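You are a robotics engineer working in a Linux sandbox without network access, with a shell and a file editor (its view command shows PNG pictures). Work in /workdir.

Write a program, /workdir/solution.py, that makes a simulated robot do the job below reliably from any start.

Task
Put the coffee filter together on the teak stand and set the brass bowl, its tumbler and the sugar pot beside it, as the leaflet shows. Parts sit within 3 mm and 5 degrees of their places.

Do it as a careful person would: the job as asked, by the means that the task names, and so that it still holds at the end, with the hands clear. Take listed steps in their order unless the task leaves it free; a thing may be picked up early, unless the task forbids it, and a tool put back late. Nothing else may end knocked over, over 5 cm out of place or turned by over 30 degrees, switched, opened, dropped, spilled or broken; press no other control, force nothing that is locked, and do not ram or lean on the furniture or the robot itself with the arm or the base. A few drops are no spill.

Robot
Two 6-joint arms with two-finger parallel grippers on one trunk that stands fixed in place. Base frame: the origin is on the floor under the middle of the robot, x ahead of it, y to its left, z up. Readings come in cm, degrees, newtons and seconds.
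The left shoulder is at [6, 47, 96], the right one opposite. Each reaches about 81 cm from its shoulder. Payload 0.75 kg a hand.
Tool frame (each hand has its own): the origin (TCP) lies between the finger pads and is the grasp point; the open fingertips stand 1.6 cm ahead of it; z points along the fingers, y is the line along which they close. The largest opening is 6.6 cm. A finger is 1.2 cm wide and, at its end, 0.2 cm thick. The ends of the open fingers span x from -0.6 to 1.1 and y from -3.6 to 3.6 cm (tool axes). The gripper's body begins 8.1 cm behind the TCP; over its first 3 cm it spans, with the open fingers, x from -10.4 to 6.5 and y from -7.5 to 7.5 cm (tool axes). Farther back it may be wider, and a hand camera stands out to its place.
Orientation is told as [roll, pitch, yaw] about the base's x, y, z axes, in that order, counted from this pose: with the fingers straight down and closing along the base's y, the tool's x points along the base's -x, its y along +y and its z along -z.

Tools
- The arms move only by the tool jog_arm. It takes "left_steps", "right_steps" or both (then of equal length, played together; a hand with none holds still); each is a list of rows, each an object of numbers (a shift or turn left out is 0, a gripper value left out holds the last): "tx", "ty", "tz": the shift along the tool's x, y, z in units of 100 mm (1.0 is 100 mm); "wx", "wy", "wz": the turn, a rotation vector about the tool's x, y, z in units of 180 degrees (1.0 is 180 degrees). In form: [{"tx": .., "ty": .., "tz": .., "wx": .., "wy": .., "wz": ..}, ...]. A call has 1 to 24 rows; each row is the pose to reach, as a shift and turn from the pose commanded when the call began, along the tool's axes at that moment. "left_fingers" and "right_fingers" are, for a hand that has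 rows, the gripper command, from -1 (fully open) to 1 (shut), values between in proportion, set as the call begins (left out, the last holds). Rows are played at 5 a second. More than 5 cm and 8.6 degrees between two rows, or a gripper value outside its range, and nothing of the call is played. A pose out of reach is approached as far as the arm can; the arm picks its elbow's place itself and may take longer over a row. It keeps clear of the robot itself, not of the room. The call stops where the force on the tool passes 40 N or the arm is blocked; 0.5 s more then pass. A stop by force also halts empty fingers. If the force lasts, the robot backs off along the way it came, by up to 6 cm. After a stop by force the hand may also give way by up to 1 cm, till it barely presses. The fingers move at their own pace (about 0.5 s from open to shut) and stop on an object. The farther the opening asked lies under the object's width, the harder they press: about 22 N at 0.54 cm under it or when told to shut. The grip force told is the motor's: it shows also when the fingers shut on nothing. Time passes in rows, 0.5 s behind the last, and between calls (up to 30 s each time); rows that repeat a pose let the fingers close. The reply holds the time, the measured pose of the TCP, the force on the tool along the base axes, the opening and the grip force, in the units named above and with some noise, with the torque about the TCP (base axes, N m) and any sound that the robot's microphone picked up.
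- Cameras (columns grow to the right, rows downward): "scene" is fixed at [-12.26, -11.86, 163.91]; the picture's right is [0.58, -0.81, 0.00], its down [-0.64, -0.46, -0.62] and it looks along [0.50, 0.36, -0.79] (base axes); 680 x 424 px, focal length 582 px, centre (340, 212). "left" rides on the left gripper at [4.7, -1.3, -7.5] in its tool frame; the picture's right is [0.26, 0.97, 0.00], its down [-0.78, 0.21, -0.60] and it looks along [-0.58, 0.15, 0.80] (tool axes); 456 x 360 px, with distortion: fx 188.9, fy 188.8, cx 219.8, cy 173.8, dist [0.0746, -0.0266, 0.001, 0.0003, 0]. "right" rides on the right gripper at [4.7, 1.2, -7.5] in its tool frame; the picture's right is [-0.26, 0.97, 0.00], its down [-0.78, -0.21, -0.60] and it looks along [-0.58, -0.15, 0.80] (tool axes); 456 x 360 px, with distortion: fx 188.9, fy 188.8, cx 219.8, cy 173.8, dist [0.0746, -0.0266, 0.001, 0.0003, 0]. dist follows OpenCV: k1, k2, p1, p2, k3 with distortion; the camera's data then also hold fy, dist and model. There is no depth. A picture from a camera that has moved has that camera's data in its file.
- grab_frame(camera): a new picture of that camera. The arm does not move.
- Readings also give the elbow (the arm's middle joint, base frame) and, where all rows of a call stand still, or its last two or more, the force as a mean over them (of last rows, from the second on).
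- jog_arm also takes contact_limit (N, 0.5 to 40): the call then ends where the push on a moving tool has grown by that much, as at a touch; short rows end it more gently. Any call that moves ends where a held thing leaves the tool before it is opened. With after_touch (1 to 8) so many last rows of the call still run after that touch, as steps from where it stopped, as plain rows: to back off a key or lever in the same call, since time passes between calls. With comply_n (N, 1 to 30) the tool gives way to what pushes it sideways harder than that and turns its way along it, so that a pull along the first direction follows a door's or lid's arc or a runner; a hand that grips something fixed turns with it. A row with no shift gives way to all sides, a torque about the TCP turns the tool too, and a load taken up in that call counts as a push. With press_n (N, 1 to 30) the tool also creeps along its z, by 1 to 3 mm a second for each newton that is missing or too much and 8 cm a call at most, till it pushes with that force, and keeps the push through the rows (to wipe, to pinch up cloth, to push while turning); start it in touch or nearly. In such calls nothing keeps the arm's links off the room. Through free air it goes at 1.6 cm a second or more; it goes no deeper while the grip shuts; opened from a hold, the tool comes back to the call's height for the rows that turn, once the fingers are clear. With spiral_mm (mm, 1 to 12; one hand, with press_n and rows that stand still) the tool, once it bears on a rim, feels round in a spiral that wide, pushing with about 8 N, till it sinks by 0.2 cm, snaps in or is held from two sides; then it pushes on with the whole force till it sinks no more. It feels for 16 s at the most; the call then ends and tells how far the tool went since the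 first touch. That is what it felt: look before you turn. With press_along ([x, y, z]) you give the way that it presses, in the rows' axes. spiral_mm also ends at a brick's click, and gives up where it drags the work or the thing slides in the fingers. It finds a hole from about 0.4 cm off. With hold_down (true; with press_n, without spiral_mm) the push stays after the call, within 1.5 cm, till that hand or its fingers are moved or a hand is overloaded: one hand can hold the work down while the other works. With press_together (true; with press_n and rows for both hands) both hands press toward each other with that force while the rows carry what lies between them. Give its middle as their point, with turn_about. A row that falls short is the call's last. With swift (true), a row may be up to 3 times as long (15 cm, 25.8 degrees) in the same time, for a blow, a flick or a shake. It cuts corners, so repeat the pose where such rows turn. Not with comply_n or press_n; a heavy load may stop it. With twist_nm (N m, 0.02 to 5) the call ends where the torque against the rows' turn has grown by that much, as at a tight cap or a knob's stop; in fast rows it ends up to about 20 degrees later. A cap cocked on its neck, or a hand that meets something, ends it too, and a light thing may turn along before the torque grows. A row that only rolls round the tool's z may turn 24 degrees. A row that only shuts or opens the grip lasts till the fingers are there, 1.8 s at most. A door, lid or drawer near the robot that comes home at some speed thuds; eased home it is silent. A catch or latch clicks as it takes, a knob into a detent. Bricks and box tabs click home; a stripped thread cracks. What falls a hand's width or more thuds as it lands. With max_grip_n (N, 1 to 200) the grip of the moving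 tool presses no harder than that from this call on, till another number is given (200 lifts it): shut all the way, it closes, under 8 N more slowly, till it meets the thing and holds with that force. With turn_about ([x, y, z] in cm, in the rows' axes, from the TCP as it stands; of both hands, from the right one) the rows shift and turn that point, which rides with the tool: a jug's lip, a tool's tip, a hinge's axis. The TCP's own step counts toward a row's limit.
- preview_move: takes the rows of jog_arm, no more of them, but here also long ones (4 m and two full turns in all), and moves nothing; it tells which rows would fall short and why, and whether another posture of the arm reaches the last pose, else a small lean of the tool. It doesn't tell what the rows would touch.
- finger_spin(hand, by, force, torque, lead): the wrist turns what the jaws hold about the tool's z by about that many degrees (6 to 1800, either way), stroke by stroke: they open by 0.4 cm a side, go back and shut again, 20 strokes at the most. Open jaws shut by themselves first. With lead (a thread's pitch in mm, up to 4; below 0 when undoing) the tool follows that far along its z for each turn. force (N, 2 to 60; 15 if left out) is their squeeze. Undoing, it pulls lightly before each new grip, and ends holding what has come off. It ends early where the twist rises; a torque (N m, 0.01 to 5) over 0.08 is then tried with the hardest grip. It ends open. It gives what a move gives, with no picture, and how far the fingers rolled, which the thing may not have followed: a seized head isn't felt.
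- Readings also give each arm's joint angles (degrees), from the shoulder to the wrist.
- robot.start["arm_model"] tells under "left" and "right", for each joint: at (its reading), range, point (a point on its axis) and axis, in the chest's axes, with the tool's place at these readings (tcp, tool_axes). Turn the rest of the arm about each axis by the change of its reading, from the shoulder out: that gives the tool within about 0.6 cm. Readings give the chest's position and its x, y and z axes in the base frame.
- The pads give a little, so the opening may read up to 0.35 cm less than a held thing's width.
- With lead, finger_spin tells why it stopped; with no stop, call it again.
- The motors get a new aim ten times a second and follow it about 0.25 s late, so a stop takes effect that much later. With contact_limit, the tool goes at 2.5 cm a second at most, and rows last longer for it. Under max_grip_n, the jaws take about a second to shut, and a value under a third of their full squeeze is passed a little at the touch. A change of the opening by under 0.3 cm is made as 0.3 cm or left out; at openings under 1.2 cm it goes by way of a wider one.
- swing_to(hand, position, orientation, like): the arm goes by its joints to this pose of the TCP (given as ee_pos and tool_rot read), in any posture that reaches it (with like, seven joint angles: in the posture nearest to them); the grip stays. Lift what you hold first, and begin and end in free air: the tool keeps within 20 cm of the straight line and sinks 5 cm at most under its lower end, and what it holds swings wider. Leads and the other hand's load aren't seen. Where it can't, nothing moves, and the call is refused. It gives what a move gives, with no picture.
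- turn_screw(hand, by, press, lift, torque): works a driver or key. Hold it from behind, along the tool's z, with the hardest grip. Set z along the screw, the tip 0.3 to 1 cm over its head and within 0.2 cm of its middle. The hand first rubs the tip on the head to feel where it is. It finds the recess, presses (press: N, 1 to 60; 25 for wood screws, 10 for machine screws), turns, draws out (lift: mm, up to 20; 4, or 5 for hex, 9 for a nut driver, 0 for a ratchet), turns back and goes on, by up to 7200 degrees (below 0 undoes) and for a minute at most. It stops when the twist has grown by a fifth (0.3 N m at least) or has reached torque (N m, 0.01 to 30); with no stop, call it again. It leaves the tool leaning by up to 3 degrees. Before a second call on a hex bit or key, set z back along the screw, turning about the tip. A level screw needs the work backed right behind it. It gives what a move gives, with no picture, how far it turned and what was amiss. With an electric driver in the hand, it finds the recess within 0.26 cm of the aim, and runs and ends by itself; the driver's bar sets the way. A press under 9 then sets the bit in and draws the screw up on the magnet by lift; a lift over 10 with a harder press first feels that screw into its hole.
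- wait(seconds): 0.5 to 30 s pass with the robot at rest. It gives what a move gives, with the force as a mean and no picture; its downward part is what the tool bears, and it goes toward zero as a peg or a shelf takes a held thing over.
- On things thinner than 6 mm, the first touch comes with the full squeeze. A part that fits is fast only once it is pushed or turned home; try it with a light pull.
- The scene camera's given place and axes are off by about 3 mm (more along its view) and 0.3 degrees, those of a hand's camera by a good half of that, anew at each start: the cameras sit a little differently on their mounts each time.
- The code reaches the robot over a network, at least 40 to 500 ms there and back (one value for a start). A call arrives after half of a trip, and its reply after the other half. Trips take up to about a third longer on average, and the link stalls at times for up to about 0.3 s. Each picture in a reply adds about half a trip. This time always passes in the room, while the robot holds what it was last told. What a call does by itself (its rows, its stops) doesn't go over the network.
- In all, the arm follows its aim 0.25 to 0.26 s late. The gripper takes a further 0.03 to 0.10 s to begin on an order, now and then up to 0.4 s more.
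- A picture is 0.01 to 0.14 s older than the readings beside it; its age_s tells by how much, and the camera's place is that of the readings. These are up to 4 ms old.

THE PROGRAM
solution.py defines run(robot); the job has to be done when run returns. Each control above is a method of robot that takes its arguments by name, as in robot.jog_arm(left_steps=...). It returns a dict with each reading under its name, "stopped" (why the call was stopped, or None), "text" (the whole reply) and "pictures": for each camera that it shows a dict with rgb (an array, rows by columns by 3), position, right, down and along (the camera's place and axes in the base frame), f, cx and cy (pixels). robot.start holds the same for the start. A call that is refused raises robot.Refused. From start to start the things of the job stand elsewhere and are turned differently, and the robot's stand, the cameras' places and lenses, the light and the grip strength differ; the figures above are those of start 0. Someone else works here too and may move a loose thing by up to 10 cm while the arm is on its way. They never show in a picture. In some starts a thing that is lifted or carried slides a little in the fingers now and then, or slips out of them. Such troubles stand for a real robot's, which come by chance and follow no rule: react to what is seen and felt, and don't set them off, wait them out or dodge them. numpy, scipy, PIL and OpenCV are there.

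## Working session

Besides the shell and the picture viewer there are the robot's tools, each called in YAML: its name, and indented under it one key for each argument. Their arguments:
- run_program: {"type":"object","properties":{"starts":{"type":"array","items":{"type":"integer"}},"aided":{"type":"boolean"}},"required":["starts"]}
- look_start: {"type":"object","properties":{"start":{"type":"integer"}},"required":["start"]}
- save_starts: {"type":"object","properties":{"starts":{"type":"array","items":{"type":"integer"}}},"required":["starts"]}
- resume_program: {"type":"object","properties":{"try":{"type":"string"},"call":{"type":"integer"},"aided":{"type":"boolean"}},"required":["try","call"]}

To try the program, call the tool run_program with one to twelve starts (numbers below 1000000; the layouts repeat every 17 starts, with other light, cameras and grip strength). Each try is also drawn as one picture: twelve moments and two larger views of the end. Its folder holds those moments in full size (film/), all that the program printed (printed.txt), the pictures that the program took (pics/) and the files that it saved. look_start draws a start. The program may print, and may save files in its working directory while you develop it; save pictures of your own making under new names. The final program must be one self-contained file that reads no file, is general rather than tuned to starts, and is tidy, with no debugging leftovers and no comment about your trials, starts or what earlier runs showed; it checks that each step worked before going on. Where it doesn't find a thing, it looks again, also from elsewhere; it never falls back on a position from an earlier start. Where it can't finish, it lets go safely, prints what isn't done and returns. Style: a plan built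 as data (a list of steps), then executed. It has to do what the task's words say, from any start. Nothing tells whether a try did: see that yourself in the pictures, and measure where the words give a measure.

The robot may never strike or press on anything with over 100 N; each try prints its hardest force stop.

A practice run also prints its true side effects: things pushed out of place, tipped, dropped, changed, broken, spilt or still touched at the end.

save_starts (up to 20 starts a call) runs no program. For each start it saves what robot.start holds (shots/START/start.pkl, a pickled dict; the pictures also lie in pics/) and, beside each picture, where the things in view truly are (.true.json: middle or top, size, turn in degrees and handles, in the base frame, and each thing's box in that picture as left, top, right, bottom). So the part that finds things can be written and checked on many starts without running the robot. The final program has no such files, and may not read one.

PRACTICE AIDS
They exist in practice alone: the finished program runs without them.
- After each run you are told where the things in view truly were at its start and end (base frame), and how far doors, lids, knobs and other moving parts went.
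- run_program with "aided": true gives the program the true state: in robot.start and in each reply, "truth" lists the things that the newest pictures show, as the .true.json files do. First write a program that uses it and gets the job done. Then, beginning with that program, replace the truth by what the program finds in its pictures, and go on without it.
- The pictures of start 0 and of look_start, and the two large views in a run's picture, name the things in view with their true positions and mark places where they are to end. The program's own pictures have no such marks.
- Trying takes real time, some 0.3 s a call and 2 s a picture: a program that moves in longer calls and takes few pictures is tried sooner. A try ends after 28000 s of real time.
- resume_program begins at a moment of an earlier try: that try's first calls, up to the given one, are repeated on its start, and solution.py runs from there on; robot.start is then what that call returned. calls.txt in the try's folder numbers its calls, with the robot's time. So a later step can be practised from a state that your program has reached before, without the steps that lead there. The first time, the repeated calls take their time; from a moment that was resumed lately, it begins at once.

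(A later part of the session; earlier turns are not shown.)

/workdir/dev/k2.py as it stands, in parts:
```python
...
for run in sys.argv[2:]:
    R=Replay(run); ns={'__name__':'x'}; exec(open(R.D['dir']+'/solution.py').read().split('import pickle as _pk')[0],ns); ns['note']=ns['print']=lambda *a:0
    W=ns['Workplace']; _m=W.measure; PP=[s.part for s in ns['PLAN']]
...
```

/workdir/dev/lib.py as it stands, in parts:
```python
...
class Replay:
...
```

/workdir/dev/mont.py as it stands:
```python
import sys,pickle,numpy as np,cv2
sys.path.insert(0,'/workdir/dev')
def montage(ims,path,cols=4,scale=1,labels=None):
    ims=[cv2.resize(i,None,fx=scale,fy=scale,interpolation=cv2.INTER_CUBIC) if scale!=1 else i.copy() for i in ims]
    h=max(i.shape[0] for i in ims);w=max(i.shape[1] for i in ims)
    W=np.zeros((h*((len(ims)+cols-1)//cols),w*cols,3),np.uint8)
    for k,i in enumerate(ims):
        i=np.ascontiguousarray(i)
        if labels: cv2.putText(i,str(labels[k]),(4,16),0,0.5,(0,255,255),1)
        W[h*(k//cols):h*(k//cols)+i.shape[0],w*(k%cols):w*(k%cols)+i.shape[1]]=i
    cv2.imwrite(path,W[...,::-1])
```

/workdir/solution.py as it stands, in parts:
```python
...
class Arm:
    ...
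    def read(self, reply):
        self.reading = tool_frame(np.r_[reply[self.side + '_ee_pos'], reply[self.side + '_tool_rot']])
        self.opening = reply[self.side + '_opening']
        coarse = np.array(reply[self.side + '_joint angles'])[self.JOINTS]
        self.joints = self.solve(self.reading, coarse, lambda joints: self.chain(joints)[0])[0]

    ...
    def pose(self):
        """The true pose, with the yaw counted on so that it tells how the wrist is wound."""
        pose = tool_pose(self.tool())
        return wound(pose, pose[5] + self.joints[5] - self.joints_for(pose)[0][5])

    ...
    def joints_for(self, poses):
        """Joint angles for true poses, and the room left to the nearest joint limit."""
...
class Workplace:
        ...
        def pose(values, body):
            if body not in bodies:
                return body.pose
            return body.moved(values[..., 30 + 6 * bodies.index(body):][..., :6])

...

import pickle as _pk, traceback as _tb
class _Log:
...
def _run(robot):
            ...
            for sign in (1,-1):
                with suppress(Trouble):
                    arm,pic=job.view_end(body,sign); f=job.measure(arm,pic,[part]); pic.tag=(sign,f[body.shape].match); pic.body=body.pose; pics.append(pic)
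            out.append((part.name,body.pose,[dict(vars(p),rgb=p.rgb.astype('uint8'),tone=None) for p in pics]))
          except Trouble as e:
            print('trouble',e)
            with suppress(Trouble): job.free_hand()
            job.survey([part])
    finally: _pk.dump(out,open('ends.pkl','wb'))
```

run_program:
  starts: [0,4,9,14,2,7]
  aided: true

```text
start 0: the program ran to its end; ended at 339 s after 134 calls; force stops 0; side effects: none; picture: runs/026_start0/film.png
truly, at the start (base frame, cm): empty lower pot middle [49.4, 37.9, 79.0], turned -92.0 degrees; upper coffee pot middle [37.2, 35.2, 79.6], turned -159.0 degrees; coffee plunger middle [38.7, 25.5, 78.0], turned -96.0 degrees; filter lid middle [39.0, 18.1, 77.3], turned -90.0 degrees; brass bowl middle [50.3, -3.6, 78.0], turned -90.0 degrees; brass tumbler middle [36.7, 10.1, 79.7], turned -91.0 degrees; sugar pot middle [36.8, -0.6, 78.1], turned 114.0 degrees; leaflet middle [44.4, 63.5, 89.3], turned -90.0 degrees; cucumber round middle [40.8, -14.3, 77.5], turned 52.0 degrees; tomato ketchup bottle flip lid middle [62.5, 20.0, 96.0], turned to -0.0 degrees (shut 0.0, open 150.0); dial middle [61.0, 33.0, 80.8], turned to 0.0 degrees (shut 0.0, open 355.0); kitchen timer middle [61.0, 33.0, 77.7], turned 90.0 degrees; teak coffee stand middle [50.5, 17.3, 76.9], turned -90.0 degrees; cucumber round middle [40.8, -21.8, 77.5], turned 115.0 degrees; tomato ketchup bottle middle [62.5, 20.0, 85.8], turned 82.0 degrees; tomato round middle [48.2, -18.0, 77.6], turned 134.0 degrees
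truly, at the end (base frame, cm): empty lower pot middle [50.4, 23.3, 80.7], turned -26.0 degrees; upper coffee pot middle [37.2, 35.2, 79.6], turned -159.0 degrees; coffee plunger middle [38.7, 25.5, 78.0], turned -96.0 degrees; filter lid middle [39.0, 18.1, 77.3], turned -90.0 degrees; brass bowl middle [50.3, -3.6, 78.0], turned -90.0 degrees; brass tumbler middle [36.7, 10.1, 79.7], turned -91.0 degrees; sugar pot middle [38.0, -7.6, 78.1], turned 7.0 degrees; tomato ketchup bottle flip lid middle [62.5, 20.0, 96.0], turned to -0.0 degrees (shut 0.0, open 150.0); teak coffee stand middle [50.5, 17.3, 76.9], turned -90.0 degrees; tomato ketchup bottle middle [62.5, 20.0, 85.8], turned 82.0 degrees; dial middle [61.0, 33.0, 80.8], turned to 0.0 degrees (shut 0.0, open 355.0); tiny steel salt bowl middle [64.8, 10.5, 77.4], turned 90.0 degrees; small steel dip bowl middle [61.2, 0.0, 77.8], turned 90.0 degrees; kitchen timer middle [61.0, 33.0, 77.7], turned 90.0 degrees; cucumber round middle [40.8, -36.8, 77.5], turned 139.0 degrees; cucumber round middle [40.8, -14.3, 77.5], turned 52.0 degrees
truly, parts that move: tomato ketchup bottle flip lid turns from 0 (shut) to 150 (open) degrees: -0 at the start, -0 to -0 on the way, -0 at the end; dial turns from 0 (shut) to 355 (open) degrees: 0 at the start, 0 to 0 on the way, 0 at the end; lunch box lid turns from 0 (shut) to 105 (open) degrees: -0 at the start, -0 to -0 on the way, -0 at the end
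lay 2.5 [  50.   21.   82.    0.   37. -119.]
lower pot 0 [-0.6  3.6  4.6] 91 -120 -118 0.6
lay -8.3 [  51.   23.   81.    0.    0. -118.]
lower pot 1 [-0.1  6.   4.7] 91 62 62 0.61
lay 141.5 [ 51.  12.  81.  72.  -1. -47.]
trouble no way to lay it
trouble the sugar pot is not where it was

start 4: the program ran to its end; ended at 172 s after 69 calls; force stops 0; side effects: none; picture: runs/026_start4/film.png
truly, at the start (base frame, cm): empty lower pot middle [45.0, 21.9, 79.0], turned -83.0 degrees; upper coffee pot middle [30.2, 22.6, 79.6], turned -13.0 degrees; coffee plunger middle [29.7, 12.5, 78.0], turned 10.0 degrees; filter lid middle [33.2, 1.2, 77.3], turned -85.0 degrees; brass bowl middle [45.0, -17.7, 78.0], turned -90.0 degrees; brass tumbler middle [33.6, -8.1, 79.7], turned -96.0 degrees; sugar pot middle [32.6, -18.4, 78.1], turned -46.0 degrees; tomato ketchup bottle flip lid middle [57.5, 5.0, 96.0], turned to -0.0 degrees (shut 0.0, open 150.0); teak coffee stand middle [45.5, 2.3, 76.9], turned -90.0 degrees; tomato ketchup bottle middle [57.5, 5.0, 85.8], turned 82.0 degrees; cucumber round middle [35.8, -29.3, 77.5], turned 52.0 degrees; dial middle [56.0, 18.0, 80.8], turned to 0.0 degrees (shut 0.0, open 355.0); kitchen timer middle [56.0, 18.0, 77.7], turned 90.0 degrees; cucumber round middle [35.8, -36.8, 77.5], turned 115.0 degrees; tomato round middle [43.2, -33.0, 77.6], turned 134.0 degrees; leaflet middle [39.6, 48.7, 89.3], turned -89.0 degrees
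truly, at the end (base frame, cm): empty lower pot middle [43.9, 6.4, 80.7], turned 124.0 degrees; upper coffee pot middle [30.2, 22.6, 79.6], turned -13.0 degrees; coffee plunger middle [29.7, 12.5, 78.0], turned 10.0 degrees; filter lid middle [33.2, 1.2, 77.3], turned -85.0 degrees; brass bowl middle [45.0, -17.7, 78.0], turned -90.0 degrees; brass tumbler middle [33.6, -8.1, 79.7], turned -96.0 degrees; sugar pot middle [32.6, -18.4, 78.1], turned -46.0 degrees; tomato ketchup bottle flip lid middle [57.5, 5.0, 96.0], turned to -0.0 degrees (shut 0.0, open 150.0); cucumber round middle [35.8, -44.2, 77.5], turned -11.0 degrees; cucumber round middle [35.8, -36.8, 77.5], turned 115.0 degrees; teak coffee stand middle [45.5, 2.3, 76.9], turned -90.0 degrees; cucumber round middle [35.8, -51.8, 77.5], turned 139.0 degrees; dial middle [56.0, 18.0, 80.8], turned to 0.0 degrees (shut 0.0, open 355.0); tomato ketchup bottle middle [57.5, 5.0, 85.8], turned 82.0 degrees; pale wooden board middle [39.5, -40.5, 76.6], turned -90.0 degrees; cucumber round middle [35.8, -29.3, 77.5], turned 52.0 degrees
truly, parts that move: tomato ketchup bottle flip lid turns from 0 (shut) to 150 (open) degrees: -0 at the start, -0 to -0 on the way, -0 at the end; dial turns from 0 (shut) to 355 (open) degrees: 0 at the start, 0 to 0 on the way, 0 at the end; lunch box lid turns from 0 (shut) to 105 (open) degrees: -0 at the start, -0 to -0 on the way, -0 at the end
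lay 2.7 [  45.    7.   81.    1.   47. -145.]
trouble the left arm does not reach
Traceback (most recent call last):
  File "solution.py", line 1735, in run
    try: _run(log)
         ~~~~^^^^^
  File "solution.py", line 1753, in _run
    arm=job.reach_for(part,lambda arm,load:(abs(tilt_of(load.pose)-90)/10*(load.shape is not part),None),False); job.pick_up(); load=arm.held
  File "solution.py", line 1401, in reach_for
    grasp = self.space.best_grasp(self.arms, part, sequel)
  File "solution.py", line 1033, in best_grasp
    body, grasps = self.bodies[part], []
                   ~~~~~~~~~~~^^^^^^
KeyError: <<run_path>.Part object at 0x7f70bb0e56a0>

start 9: the program ran to its end; ended at 188 s after 77 calls; force stops 0; side effects: none; picture: runs/026_start9/film.png
truly, at the start (base frame, cm): empty lower pot middle [44.5, 30.8, 79.0], turned -90.0 degrees; upper coffee pot middle [30.5, 31.7, 79.6], turned 30.0 degrees; coffee plunger middle [33.1, 21.7, 78.0], turned -99.0 degrees; filter lid middle [31.9, 11.7, 77.3], turned -95.0 degrees; brass bowl middle [45.4, -9.3, 78.0], turned 90.0 degrees; brass tumbler middle [32.6, 1.3, 79.7], turned -83.0 degrees; sugar pot middle [32.2, -11.5, 78.1], turned -175.0 degrees; cucumber round middle [35.8, -19.3, 77.5], turned 52.0 degrees; tomato round middle [43.2, -23.0, 77.6], turned 134.0 degrees; cucumber round middle [35.8, -26.8, 77.5], turned 115.0 degrees; tomato ketchup bottle flip lid middle [57.5, 15.0, 96.0], turned to -0.0 degrees (shut 0.0, open 150.0); small steel dip bowl middle [56.2, -5.0, 77.8], turned 90.0 degrees; teak coffee stand middle [45.5, 12.3, 76.9], turned -90.0 degrees; pale wooden board middle [39.5, -30.5, 76.6], turned -90.0 degrees; tomato round middle [43.2,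 -30.5, 77.6], turned 6.0 degrees; cucumber round middle [35.8, -34.2, 77.5], turned -11.0 degrees
truly, at the end (base frame, cm): empty lower pot middle [45.5, 21.4, 80.3], turned 140.0 degrees; upper coffee pot middle [30.5, 31.7, 79.6], turned 30.0 degrees; coffee plunger middle [33.1, 21.7, 78.0], turned -99.0 degrees; filter lid middle [31.9, 11.7, 77.3], turned -95.0 degrees; brass bowl middle [45.4, -9.3, 78.0], turned 90.0 degrees; brass tumbler middle [32.6, 1.3, 79.7], turned -83.0 degrees; sugar pot middle [32.2, -11.5, 78.1], turned -175.0 degrees; teak coffee stand middle [45.5, 12.3, 76.9], turned -90.0 degrees; tomato ketchup bottle flip lid middle [57.5, 15.0, 96.0], turned to -0.0 degrees (shut 0.0, open 150.0); tomato ketchup bottle middle [57.5, 15.0, 85.8], turned 82.0 degrees; tiny steel salt bowl middle [59.8, 5.5, 77.4], turned 90.0 degrees; dial middle [56.0, 28.0, 80.8], turned to 0.0 degrees (shut 0.0, open 355.0); small steel dip bowl middle [56.2, -5.0, 77.8], turned 90.0 degrees; kitchen timer middle [56.0, 28.0, 77.7], turned 90.0 degrees; cucumber round middle [35.8, -19.3, 77.5], turned 52.0 degrees; tomato round middle [43.2, -23.0, 77.6], turned 134.0 degrees
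truly, parts that move: tomato ketchup bottle flip lid turns from 0 (shut) to 150 (open) degrees: -0 at the start, -0 to -0 on the way, -0 at the end; dial turns from 0 (shut) to 355 (open) degrees: 0 at the start, 0 to 0 on the way, 0 at the end; lunch box lid turns from 0 (shut) to 105 (open) degrees: -0 at the start, -0 to -0 on the way, -0 at the end
lay 3.7 [ 48.  19.  82.  -5. -62.  66.]
lower pot 0 [-0.7  3.3  4.6] 91 -120 -119 0.57
lay -8.6 [  48.   22.   81.    0.    2. -121.]
lower pot 1 [-0.   9.1  4.3] 99 58 61 0.54
trouble the left arm does not reach
Traceback (most recent call last):
  File "solution.py", line 1753, in _run
    arm=job.reach_for(part,lambda arm,load:(abs(tilt_of(load.pose)-90)/10*(load.shape is not part),None),False); job.pick_up(); load=arm.held
  File "solution.py", line 1408, in reach_for
    self.go(arm, self.grasp_pose(max(HOVER, grasp.load.clearance + 1)), WIDE_OPEN)
    ~~~~~~~^^^^^^^^^^^^^^^^^^^^^^^^^^^^^^^^^^^^^^^^^^^^^^^^^^^^^^^^^^^^^^^^^^^^^^^
  File "solution.py", line 1200, in go
    self.park()
    ~~~~~~~~~^^
  File "solution.py", line 1209, in park
    self.go(arm, arm.gate)
    ~~~~~~~^^^^^^^^^^^^^^^
  File "solution.py", line 1204, in go
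    arm.move(*waypoints, opening=opening)
    ~~~~~~~~^^^^^^^^^^^^^^^^^^^^^^^^^^^^^
  File "solution.py", line 869, in move
    raise Trouble(f'the {self.side} arm does not reach')
<run_path>.Trouble: the left arm does not reach

During handling of the above exception, another exception occurred:

Traceback (most recent call last):
  File "solution.py", line 1735, in run
    try: _run(log)
         ~~~~^^^^^
  File "solution.py", line 1786, in _run
    job.survey([part])
    ~~~~~~~~~~^^^^^^^^
  File "solution.py", line 1297, in survey
    picture = self.view(arm, carry(self.stand.pose, np.array([[x, y, 3]]))[0], height, yaw)
  File "solution.py", line 1224, in view
    self.go(arm, poses[(arm.joints_for(poses)[1] > 6).argmax()], WIDE_OPEN)
    ~~~~~~~^^^^^^^^^^^^^^^^^^^^^^^^^^^^^^^^^^^^^^^^^^^^^^^^^^^^^^^^^^^^^^^^
  File "solution.py", line 1200, in go
    self.park()
    ~~~~~~~~~^^
  File "solution.py", line 1209, in park
    self.go(arm, arm.gate)
    ~~~~~~~^^^^^^^^^^^^^^^
  File "solution.py", line 1204, in go
    arm.move(*waypoints, opening=opening)
    ~~~~~~~~^^^^^^^^^^^^^^^^^^^^^^^^^^^^^
  File "solution.py", line 869, in move
    raise Trouble(f'the {self.side} arm does not reach')
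<run_path>.Trouble: the left arm does not reach

start 14: the program ran to its end; ended at 311 s after 149 calls; force stops 0; side effects: none; picture: runs/026_start14/film.png
truly, at the start (base frame, cm): empty lower pot middle [44.8, 21.1, 79.0], turned -97.0 degrees; upper coffee pot middle [34.5, 21.0, 79.6], turned -93.0 degrees; coffee plunger middle [32.5, 13.8, 78.0], turned -93.0 degrees; filter lid middle [34.3, 4.4, 77.3], turned 103.0 degrees; brass bowl middle [44.7, -18.2, 78.0], turned 89.0 degrees; brass tumbler middle [31.2, -5.5, 79.7], turned -25.0 degrees; sugar pot middle [32.3, -15.5, 78.1], turned 165.0 degrees; tomato ketchup bottle flip lid middle [57.5, 5.0, 96.0], turned to -0.0 degrees (shut 0.0, open 150.0); dial middle [56.0, 18.0, 80.8], turned to 0.0 degrees (shut 0.0, open 355.0); tomato ketchup bottle middle [57.5, 5.0, 85.8], turned 82.0 degrees; teak coffee stand middle [45.5, 2.3, 76.9], turned -90.0 degrees; kitchen timer middle [56.0, 18.0, 77.7], turned 90.0 degrees; cucumber round middle [35.8, -29.3, 77.5], turned 52.0 degrees; tomato round middle [43.2, -33.0, 77.6], turned 134.0 degrees; cucumber round middle [35.8, -36.8, 77.5], turned 115.0 degrees; tiny steel salt bowl middle [59.8, -4.5, 77.4], turned 90.0 degrees
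truly, at the end (base frame, cm): empty lower pot middle [43.8, 2.9, 80.4], turned -90.0 degrees; upper coffee pot middle [34.5, 21.0, 79.6], turned -93.0 degrees; coffee plunger middle [32.5, 13.8, 78.0], turned -93.0 degrees; filter lid middle [34.3, 4.4, 77.3], turned 103.0 degrees; brass bowl middle [44.7, -18.2, 78.0], turned 89.0 degrees; brass tumbler middle [31.2, -5.5, 79.7], turned -25.0 degrees; sugar pot middle [31.6, -15.7, 78.1], turned 156.0 degrees; tomato ketchup bottle flip lid middle [57.5, 5.0, 96.0], turned to -0.0 degrees (shut 0.0, open 150.0); teak coffee stand middle [45.5, 2.3, 76.9], turned -90.0 degrees; tomato ketchup bottle middle [57.5, 5.0, 85.8], turned 82.0 degrees; cucumber round middle [35.8, -44.2, 77.5], turned -11.0 degrees; cucumber round middle [35.8, -36.8, 77.5], turned 115.0 degrees; cucumber round middle [35.8, -51.8, 77.5], turned 139.0 degrees; dial middle [56.0, 18.0, 80.8], turned to 0.0 degrees (shut 0.0, open 355.0); pale wooden board middle [39.5, -40.5, 76.6], turned -90.0 degrees; cucumber round middle [35.8, -29.3, 77.5], turned 52.0 degrees
truly, parts that move: tomato ketchup bottle flip lid turns from 0 (shut) to 150 (open) degrees: -0 at the start, -0 to -0 on the way, -0 at the end; dial turns from 0 (shut) to 355 (open) degrees: 0 at the start, 0 to 0 on the way, 0 at the end; lunch box lid turns from 0 (shut) to 105 (open) degrees: -0 at the start, -0 to -0 on the way, -0 at the end
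lay 3.4 [ 45.   6.  82.  -2. -61.  -6.]
lower pot 0 [-1.7  0.6  4.4] 79 172 -179 0.53
trouble the lower pot is not where it was
lay 144.3 [ 45.  -5.  81. -57. -55. 117.]
trouble no way to lay it
lay 140.0 [ 45.  -4.  81. -63.  48. 158.]
trouble no way to lay it

start 2: the program ran to its end; ended at 282 s after 117 calls; force stops 0; side effects: none; picture: runs/026_start2/film.png
truly, at the start (base frame, cm): empty lower pot middle [47.0, 36.3, 79.0], turned -94.0 degrees; upper coffee pot middle [39.0, 35.8, 79.6], turned -90.0 degrees; coffee plunger middle [37.7, 27.5, 78.0], turned -72.0 degrees; filter lid middle [32.6, 17.5, 77.3], turned -122.0 degrees; brass bowl middle [48.9, -4.1, 78.0], turned -80.0 degrees; brass tumbler middle [36.9, 6.8, 79.7], turned -6.0 degrees; sugar pot middle [37.1, -1.8, 78.1], turned -24.0 degrees; cucumber round middle [40.8, -14.3, 77.5], turned 52.0 degrees; cucumber round middle [40.8, -21.8, 77.5], turned 115.0 degrees; tomato round middle [48.2, -18.0, 77.6], turned 134.0 degrees; tomato ketchup bottle flip lid middle [62.5, 20.0, 96.0], turned to -0.0 degrees (shut 0.0, open 150.0); dial middle [61.0, 33.0, 80.8], turned to 0.0 degrees (shut 0.0, open 355.0); pale wooden board middle [44.5, -25.5, 76.6], turned -90.0 degrees; teak coffee stand middle [50.5, 17.3, 76.9], turned -90.0 degrees; tomato round middle [48.2, -25.5, 77.6], turned 6.0 degrees; leaflet middle [44.4, 63.5, 89.3], turned -90.0 degrees
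truly, at the end (base frame, cm): empty lower pot middle [49.6, 25.2, 80.4], turned 123.0 degrees; upper coffee pot middle [50.7, 8.9, 80.6], turned -37.0 degrees; coffee plunger middle [37.7, 27.5, 78.0], turned -72.0 degrees; filter lid middle [32.6, 17.5, 77.3], turned -122.0 degrees; brass bowl middle [48.9, -4.1, 78.0], turned -80.0 degrees; brass tumbler middle [36.9, 6.8, 79.7], turned -6.0 degrees; sugar pot middle [37.1, -1.8, 78.1], turned -24.0 degrees; tomato ketchup bottle flip lid middle [62.5, 20.0, 96.0], turned to -0.0 degrees (shut 0.0, open 150.0); tomato ketchup bottle middle [62.5, 20.0, 85.8], turned 82.0 degrees; teak coffee stand middle [50.5, 17.3, 76.9], turned -90.0 degrees; dial middle [61.0, 33.0, 80.8], turned to 0.0 degrees (shut 0.0, open 355.0); kitchen timer middle [61.0, 33.0, 77.7], turned 90.0 degrees; tiny steel salt bowl middle [64.8, 10.5, 77.4], turned 90.0 degrees; small steel dip bowl middle [61.2, 0.0, 77.8], turned 90.0 degrees; lunch box lid middle [77.0, 37.3, 82.7], turned to -0.0 degrees (shut 0.0, open 105.0); lunch box middle [77.0, 37.0, 78.2], turned 178.0 degrees
truly, parts that move: tomato ketchup bottle flip lid turns from 0 (shut) to 150 (open) degrees: -0 at the start, -0 to -0 on the way, -0 at the end; dial turns from 0 (shut) to 355 (open) degrees: 0 at the start, 0 to 0 on the way, 0 at the end; lunch box lid turns from 0 (shut) to 105 (open) degrees: -0 at the start, -0 to -0 on the way, -0 at the end
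trouble the lower pot is not where it was
lay -5.9 [  50.   25.   81.    2.   57. -136.]
lower pot 1 [-0.9  7.9  4.4] 78 -139 -140 0.64
lay 5.8 [ 50.  13.  82.  -3. -62. -18.]
upper pot 0 [-1.3 -4.5  4.7] 90 159 158 0.54
lay -3.4 [ 51.   9.  81.   0. -11.  60.]
upper pot 1 [ 0.1 -8.3  4.6] 93 -120 -122 0.59

start 7: the program ran to its end; ended at 309 s after 147 calls; force stops 0; side effects: none; picture: runs/026_start7/film.png
truly, at the start (base frame, cm): empty lower pot middle [43.3, 22.5, 79.0], turned -170.0 degrees; upper coffee pot middle [34.0, 20.8, 79.6], turned -90.0 degrees; coffee plunger middle [33.0, 13.3, 78.0], turned -4.0 degrees; filter lid middle [33.6, 3.7, 77.3], turned -83.0 degrees; brass bowl middle [45.7, -18.2, 78.0], turned -93.0 degrees; brass tumbler middle [34.5, -7.3, 79.7], turned -82.0 degrees; sugar pot middle [32.7, -15.9, 78.1], turned 88.0 degrees; cucumber round middle [35.8, -29.3, 77.5], turned 52.0 degrees; tomato ketchup bottle flip lid middle [57.5, 5.0, 96.0], turned to -0.0 degrees (shut 0.0, open 150.0); teak coffee stand middle [45.5, 2.3, 76.9], turned -90.0 degrees; tomato round middle [43.2, -33.0, 77.6], turned 134.0 degrees; small steel dip bowl middle [56.2, -15.0, 77.8], turned 90.0 degrees; cucumber round middle [35.8, -36.8, 77.5], turned 115.0 degrees; tomato ketchup bottle middle [57.5, 5.0, 85.8], turned 82.0 degrees; dial middle [56.0, 18.0, 80.8], turned to 0.0 degrees (shut 0.0, open 355.0); tiny steel salt bowl middle [59.8, -4.5, 77.4], turned 90.0 degrees
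truly, at the end (base frame, cm): empty lower pot middle [44.7, 11.1, 80.3], turned -33.0 degrees; upper coffee pot middle [34.0, 20.8, 79.6], turned -90.0 degrees; coffee plunger middle [33.0, 13.3, 78.0], turned -4.0 degrees; filter lid middle [33.6, 3.7, 77.3], turned -83.0 degrees; brass bowl middle [45.7, -18.2, 78.0], turned -93.0 degrees; brass tumbler middle [34.5, -7.1, 79.7], turned -83.0 degrees; sugar pot middle [33.0, -16.3, 78.1], turned -83.0 degrees; tomato ketchup bottle flip lid middle [57.5, 5.0, 96.0], turned to -0.0 degrees (shut 0.0, open 150.0); teak coffee stand middle [45.5, 2.3, 76.9], turned -90.0 degrees; tomato ketchup bottle middle [57.5, 5.0, 85.8], turned 82.0 degrees; cucumber round middle [35.8, -44.2, 77.5], turned -11.0 degrees; cucumber round middle [35.8, -36.8, 77.5], turned 115.0 degrees; dial middle [56.0, 18.0, 80.8], turned to 0.0 degrees (shut 0.0, open 355.0); cucumber round middle [35.8, -51.8, 77.5], turned 139.0 degrees; pale wooden board middle [39.5, -40.5, 76.6], turned -90.0 degrees; cucumber round middle [35.8, -29.3, 77.5], turned 52.0 degrees
truly, parts that move: tomato ketchup bottle flip lid turns from 0 (shut) to 150 (open) degrees: -0 at the start, -0 to -0 on the way, -0 at the end; dial turns from 0 (shut) to 355 (open) degrees: 0 at the start, 0 to 0 on the way, 0 at the end; lunch box lid turns from 0 (shut) to 105 (open) degrees: -0 at the start, -0 to -0 on the way, -0 at the end; sandwich press switch turns from -7 (shut) to 7 (open) degrees: -7 at the start, -7 to -7 on the way, -7 at the end
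trouble the lower pot is not where it was
lay -6.1 [  44.   10.   82.    1.   42. -142.]
lower pot 1 [-0.8  8.8  4.3] 79 -143 -145 0.6
lay 151.2 [ 45.  -4.  81. -17. -76.   7.]
trouble no way to lay it
lay 142.5 [ 45.  -5.  81.  -7. -77.  77.]
trouble no way to lay it
```

```bash
cd /workdir/dev; export OMP_NUM_THREADS=1 OPENBLAS_NUM_THREADS=1; cat > st.py <<'E'
"""python st.py RUN: replays with its own code and tells about moves that do not reach"""
from lib import *
R=Replay(sys.argv[1]); src=open(R.D['dir']+'/solution.py').read()
a=src.index('import pickle as _pk'); b=src.index('_NAMES=') if '_NAMES=' in src else len(src)
ns={'__name__':'x','_pk':type('P',(),{'dump':staticmethod(lambda *a:0)})}; exec(src[:a]+src[b:].replace("open('ends.pkl','wb')","0"),ns); ns['note']=ns['print']=lambda *a:0
class L:
    def __init__(s): s.start=R.start; s.Refused=R.Refused
    calls=property(lambda s:R.D['calls'][:R.i])
    def __getattr__(s,n): return getattr(R,n)
A=ns['Arm']; mv=A.move; seen=[]
def move(self,*w,**k):
    try: return mv(self,*w,**k)
    except ns['Trouble'] as e:
        if 'reach' in str(e) and len(seen)<2:
            seen.append(1); print('call',R.i,'joints',self.joints.round(),'pose',self.pose().round(1)); print(np.round(w,1))
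            poses=ns['spaced']([self.pose(),*w],6); j,room=self.joints_for(poses); print(np.c_[poses,j,room].round())
        raise
A.move=move
try: ns.get('_run',ns['run'])(L())
except BaseException as e: print(repr(e))
E
python st.py 026_start4 | head -60; python st.py 026_start9 | head -36
```

```text
call 36 joints [ 60.  50.  59. -44.  82. -72.] pose [  45.     6.6   86.9   -0.1   46.  -145.9]
[[  45.     6.6  106.    -0.1   46.  -145.9]
 [  34.1    2.5  106.     0.   -10.     0. ]
 [  34.1    2.5  106.     0.   -10.     0. ]]
[[  45.    7.   88.   -0.   46. -146.   60.   49.   59.  -44.   83.  -73.   21.]
 [  45.    7.   91.   -0.   46. -146.   60.   47.   57.  -44.   85.  -76.   23.]
 [  45.    7.   96.   -0.   46. -146.   60.   44.   51.  -43.   91.  -82.   26.]
 [  45.    7.  102.   -0.   46. -146.   60.   44.   41.  -44.   98.  -89.   21.]
 [  45.    7.  105.   -0.   46. -146.   60.   46.   32.  -45.  103.  -95.   12.]
 [  45.    7.  106.   -0.   46. -146.   60.   48.   26.  -45.  106.  -98.    6.]
 [  45.    7.  106.   -0.   45. -144.   60.   55.   11.  -46.  112. -102.   -9.]
 [  44.    6.  106.   -0.   43. -138.   59.   56.   10.  -44.  118.  -97.  -90.]
 [  44.    6.  106.   -0.   39. -127.   59.   55.   10.  -38.  125.  -86.  -90.]
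 [  43.    6.  106.   -0.   35. -116.   57.   55.   10.  -31.  130.  -73.  -90.]
 [  42.    5.  106.   -0.   31. -105.   56.   55.   10.  -23.  134.  -60.  -90.]
 [  41.    5.  106.   -0.   26.  -95.   55.   54.   10.  -16.  135.  -47.  -90.]
 [  40.    5.  106.   -0.   22.  -84.   54.   54.   10.  -10.  135.  -34.  -90.]
 [  40.    5.  106.   -0.   18.  -73.   53.   53.   10.   -4.  134.  -22.  -90.]
 [  39.    4.  106.   -0.   14.  -62.   52.   52.   10.    0.  132.   -9.  -90.]
 [  38.    4.  106.   -0.   10.  -51.   52.   51.   10.    3.  129.    3.  -90.]
 [  37.    4.  106.   -0.    6.  -40.   53.   50.   10.    4.  126.   15.  -90.]
 [  36.    3.  106.   -0.    1.  -30.   54.   51.    8.    3.  124.   26.  -90.]
 [  36.    3.  106.   -0.   -3.  -19.   56.   39.   30.    1.  110.   38.   10.]
 [  35.    3.  106.   -0.   -7.   -8.   58.   35.   38.   -3.  104.   50.   18.]
 [  34.    3.  106.   -0.   -9.   -2.   59.   33.   41.   -5.  102.   57.   21.]
 [  34.    3.  106.    0.  -10.    0.   60.   33.   41.   -6.  102.   59.   21.]
 [  34.    3.  106.    0.  -10.    0.   60.   33.   41.   -6.  102.   59.   21.]]
KeyError(<x.Part object at 0x7f38e78b5550>)
call 75 joints [ 59.  50.  48. -33. 110. 123.] pose [ 41.6  12.3  92.    0.  -44.7  66.3]
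[[ 41.6  12.3 110.    0.  -44.7  66.3]
 [ 25.   27.  110.    0.    0.    0. ]
 [ 25.   27.  110.    0.    0.    0. ]]
[[ 42.  12.  93.   0. -45.  66.  59.  49.  47. -34. 112. 122.  14.]
 [ 42.  12.  96.   0. -45.  66.  59.  49.  43. -35. 116. 119.  10.]
 [ 42.  12. 101.   0. -45.  66.  59.  49.  32. -38. 123. 112.   3.]
 [ 42.  12. 106.   0. -45.  66.  59.  46.  30. -39. 127. 109. -90.]
 [ 42.  12. 109.   0. -45.  66.  59.  51.  14. -44. 135. 101. -90.]
 [ 42.  12. 110.   0. -45.  66.  59.  51.  14. -44. 136. 100. -90.]
 [ 41.  13. 110.   0. -43.  64.  60.  49.  15. -43. 134.  99. -90.]
 [ 40.  14. 110.   0. -40.  59.  60.  40.  30. -39. 127. 100.  -1.]
 [ 38.  16. 110.   0. -34.  51.  60.  24.  56. -31. 113. 103.  13.]
 [ 35.  18. 110.   0. -28.  42.  60.  13.  70. -25. 104.  98.  22.]
 [ 33.  20. 110.   0. -22.  33.  59.   4.  80. -20.  99.  91.  27.]
 [ 31.  22. 110.   0. -16.  24.  58.  -3.  87. -14.  95.  82.  31.]
 [ 29.  24. 110.   0. -11.  16.  55.  -9.  93.  -7.  95.  71.  31.]
 [ 27.  25. 110.   0.  -5.   7.  53. -13.  97.  -2.  96.  60.  30.]
 [ 26.  27. 110.   0.  -1.   2.  51. -15.  99.   2.  98.  54.  28.]
 [ 25.  27. 110.   0.   0.   0.  51. -16.  99.   3.  99.  52.  27.]
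 [ 25.  27. 110.   0.   0.   0.  51. -16.  99.   3.  99.  52.  27.]]
call 77 joints [ 59.  50.  48. -33. 110. 123.] pose [ 41.6  12.3  92.    0.  -44.7  66.3]
[[ 41.6  12.3 110.    0.  -44.7  66.3]
 [ 25.   27.  110.    0.    0.    0. ]
 [ 25.   27.  110.    0.    0.    0. ]]
[[ 42.  12.  93.   0. -45.  66.  59.  49.  47. -34. 112. 122.  14.]
 [ 42.  12.  96.   0. -45.  66.  59.  49.  43. -35. 116. 119.  10.]
 [ 42.  12. 101.   0. -45.  66.  59.  49.  32. -38. 123. 112.   3.]
 [ 42.  12. 106.   0. -45.  66.  59.  46.  30. -39. 127. 109. -90.]
 [ 42.  12. 109.   0. -45.  66.  59.  51.  14. -44. 135. 101. -90.]
 [ 42.  12. 110.   0. -45.  66.  59.  51.  14. -44. 136. 100. -90.]
 [ 41.  13. 110.   0. -43.  64.  60.  49.  15. -43. 134.  99. -90.]
 [ 40.  14. 110.   0. -40.  59.  60.  40.  30. -39. 127. 100.  -1.]
 [ 38.  16. 110.   0. -34.  51.  60.  24.  56. -31. 113. 103.  13.]
 [ 35.  18. 110.   0. -28.  42.  60.  13.  70. -25. 104.  98.  22.]
 [ 33.  20. 110.   0. -22.  33.  59.   4.  80. -20.  99.  91.  27.]
```

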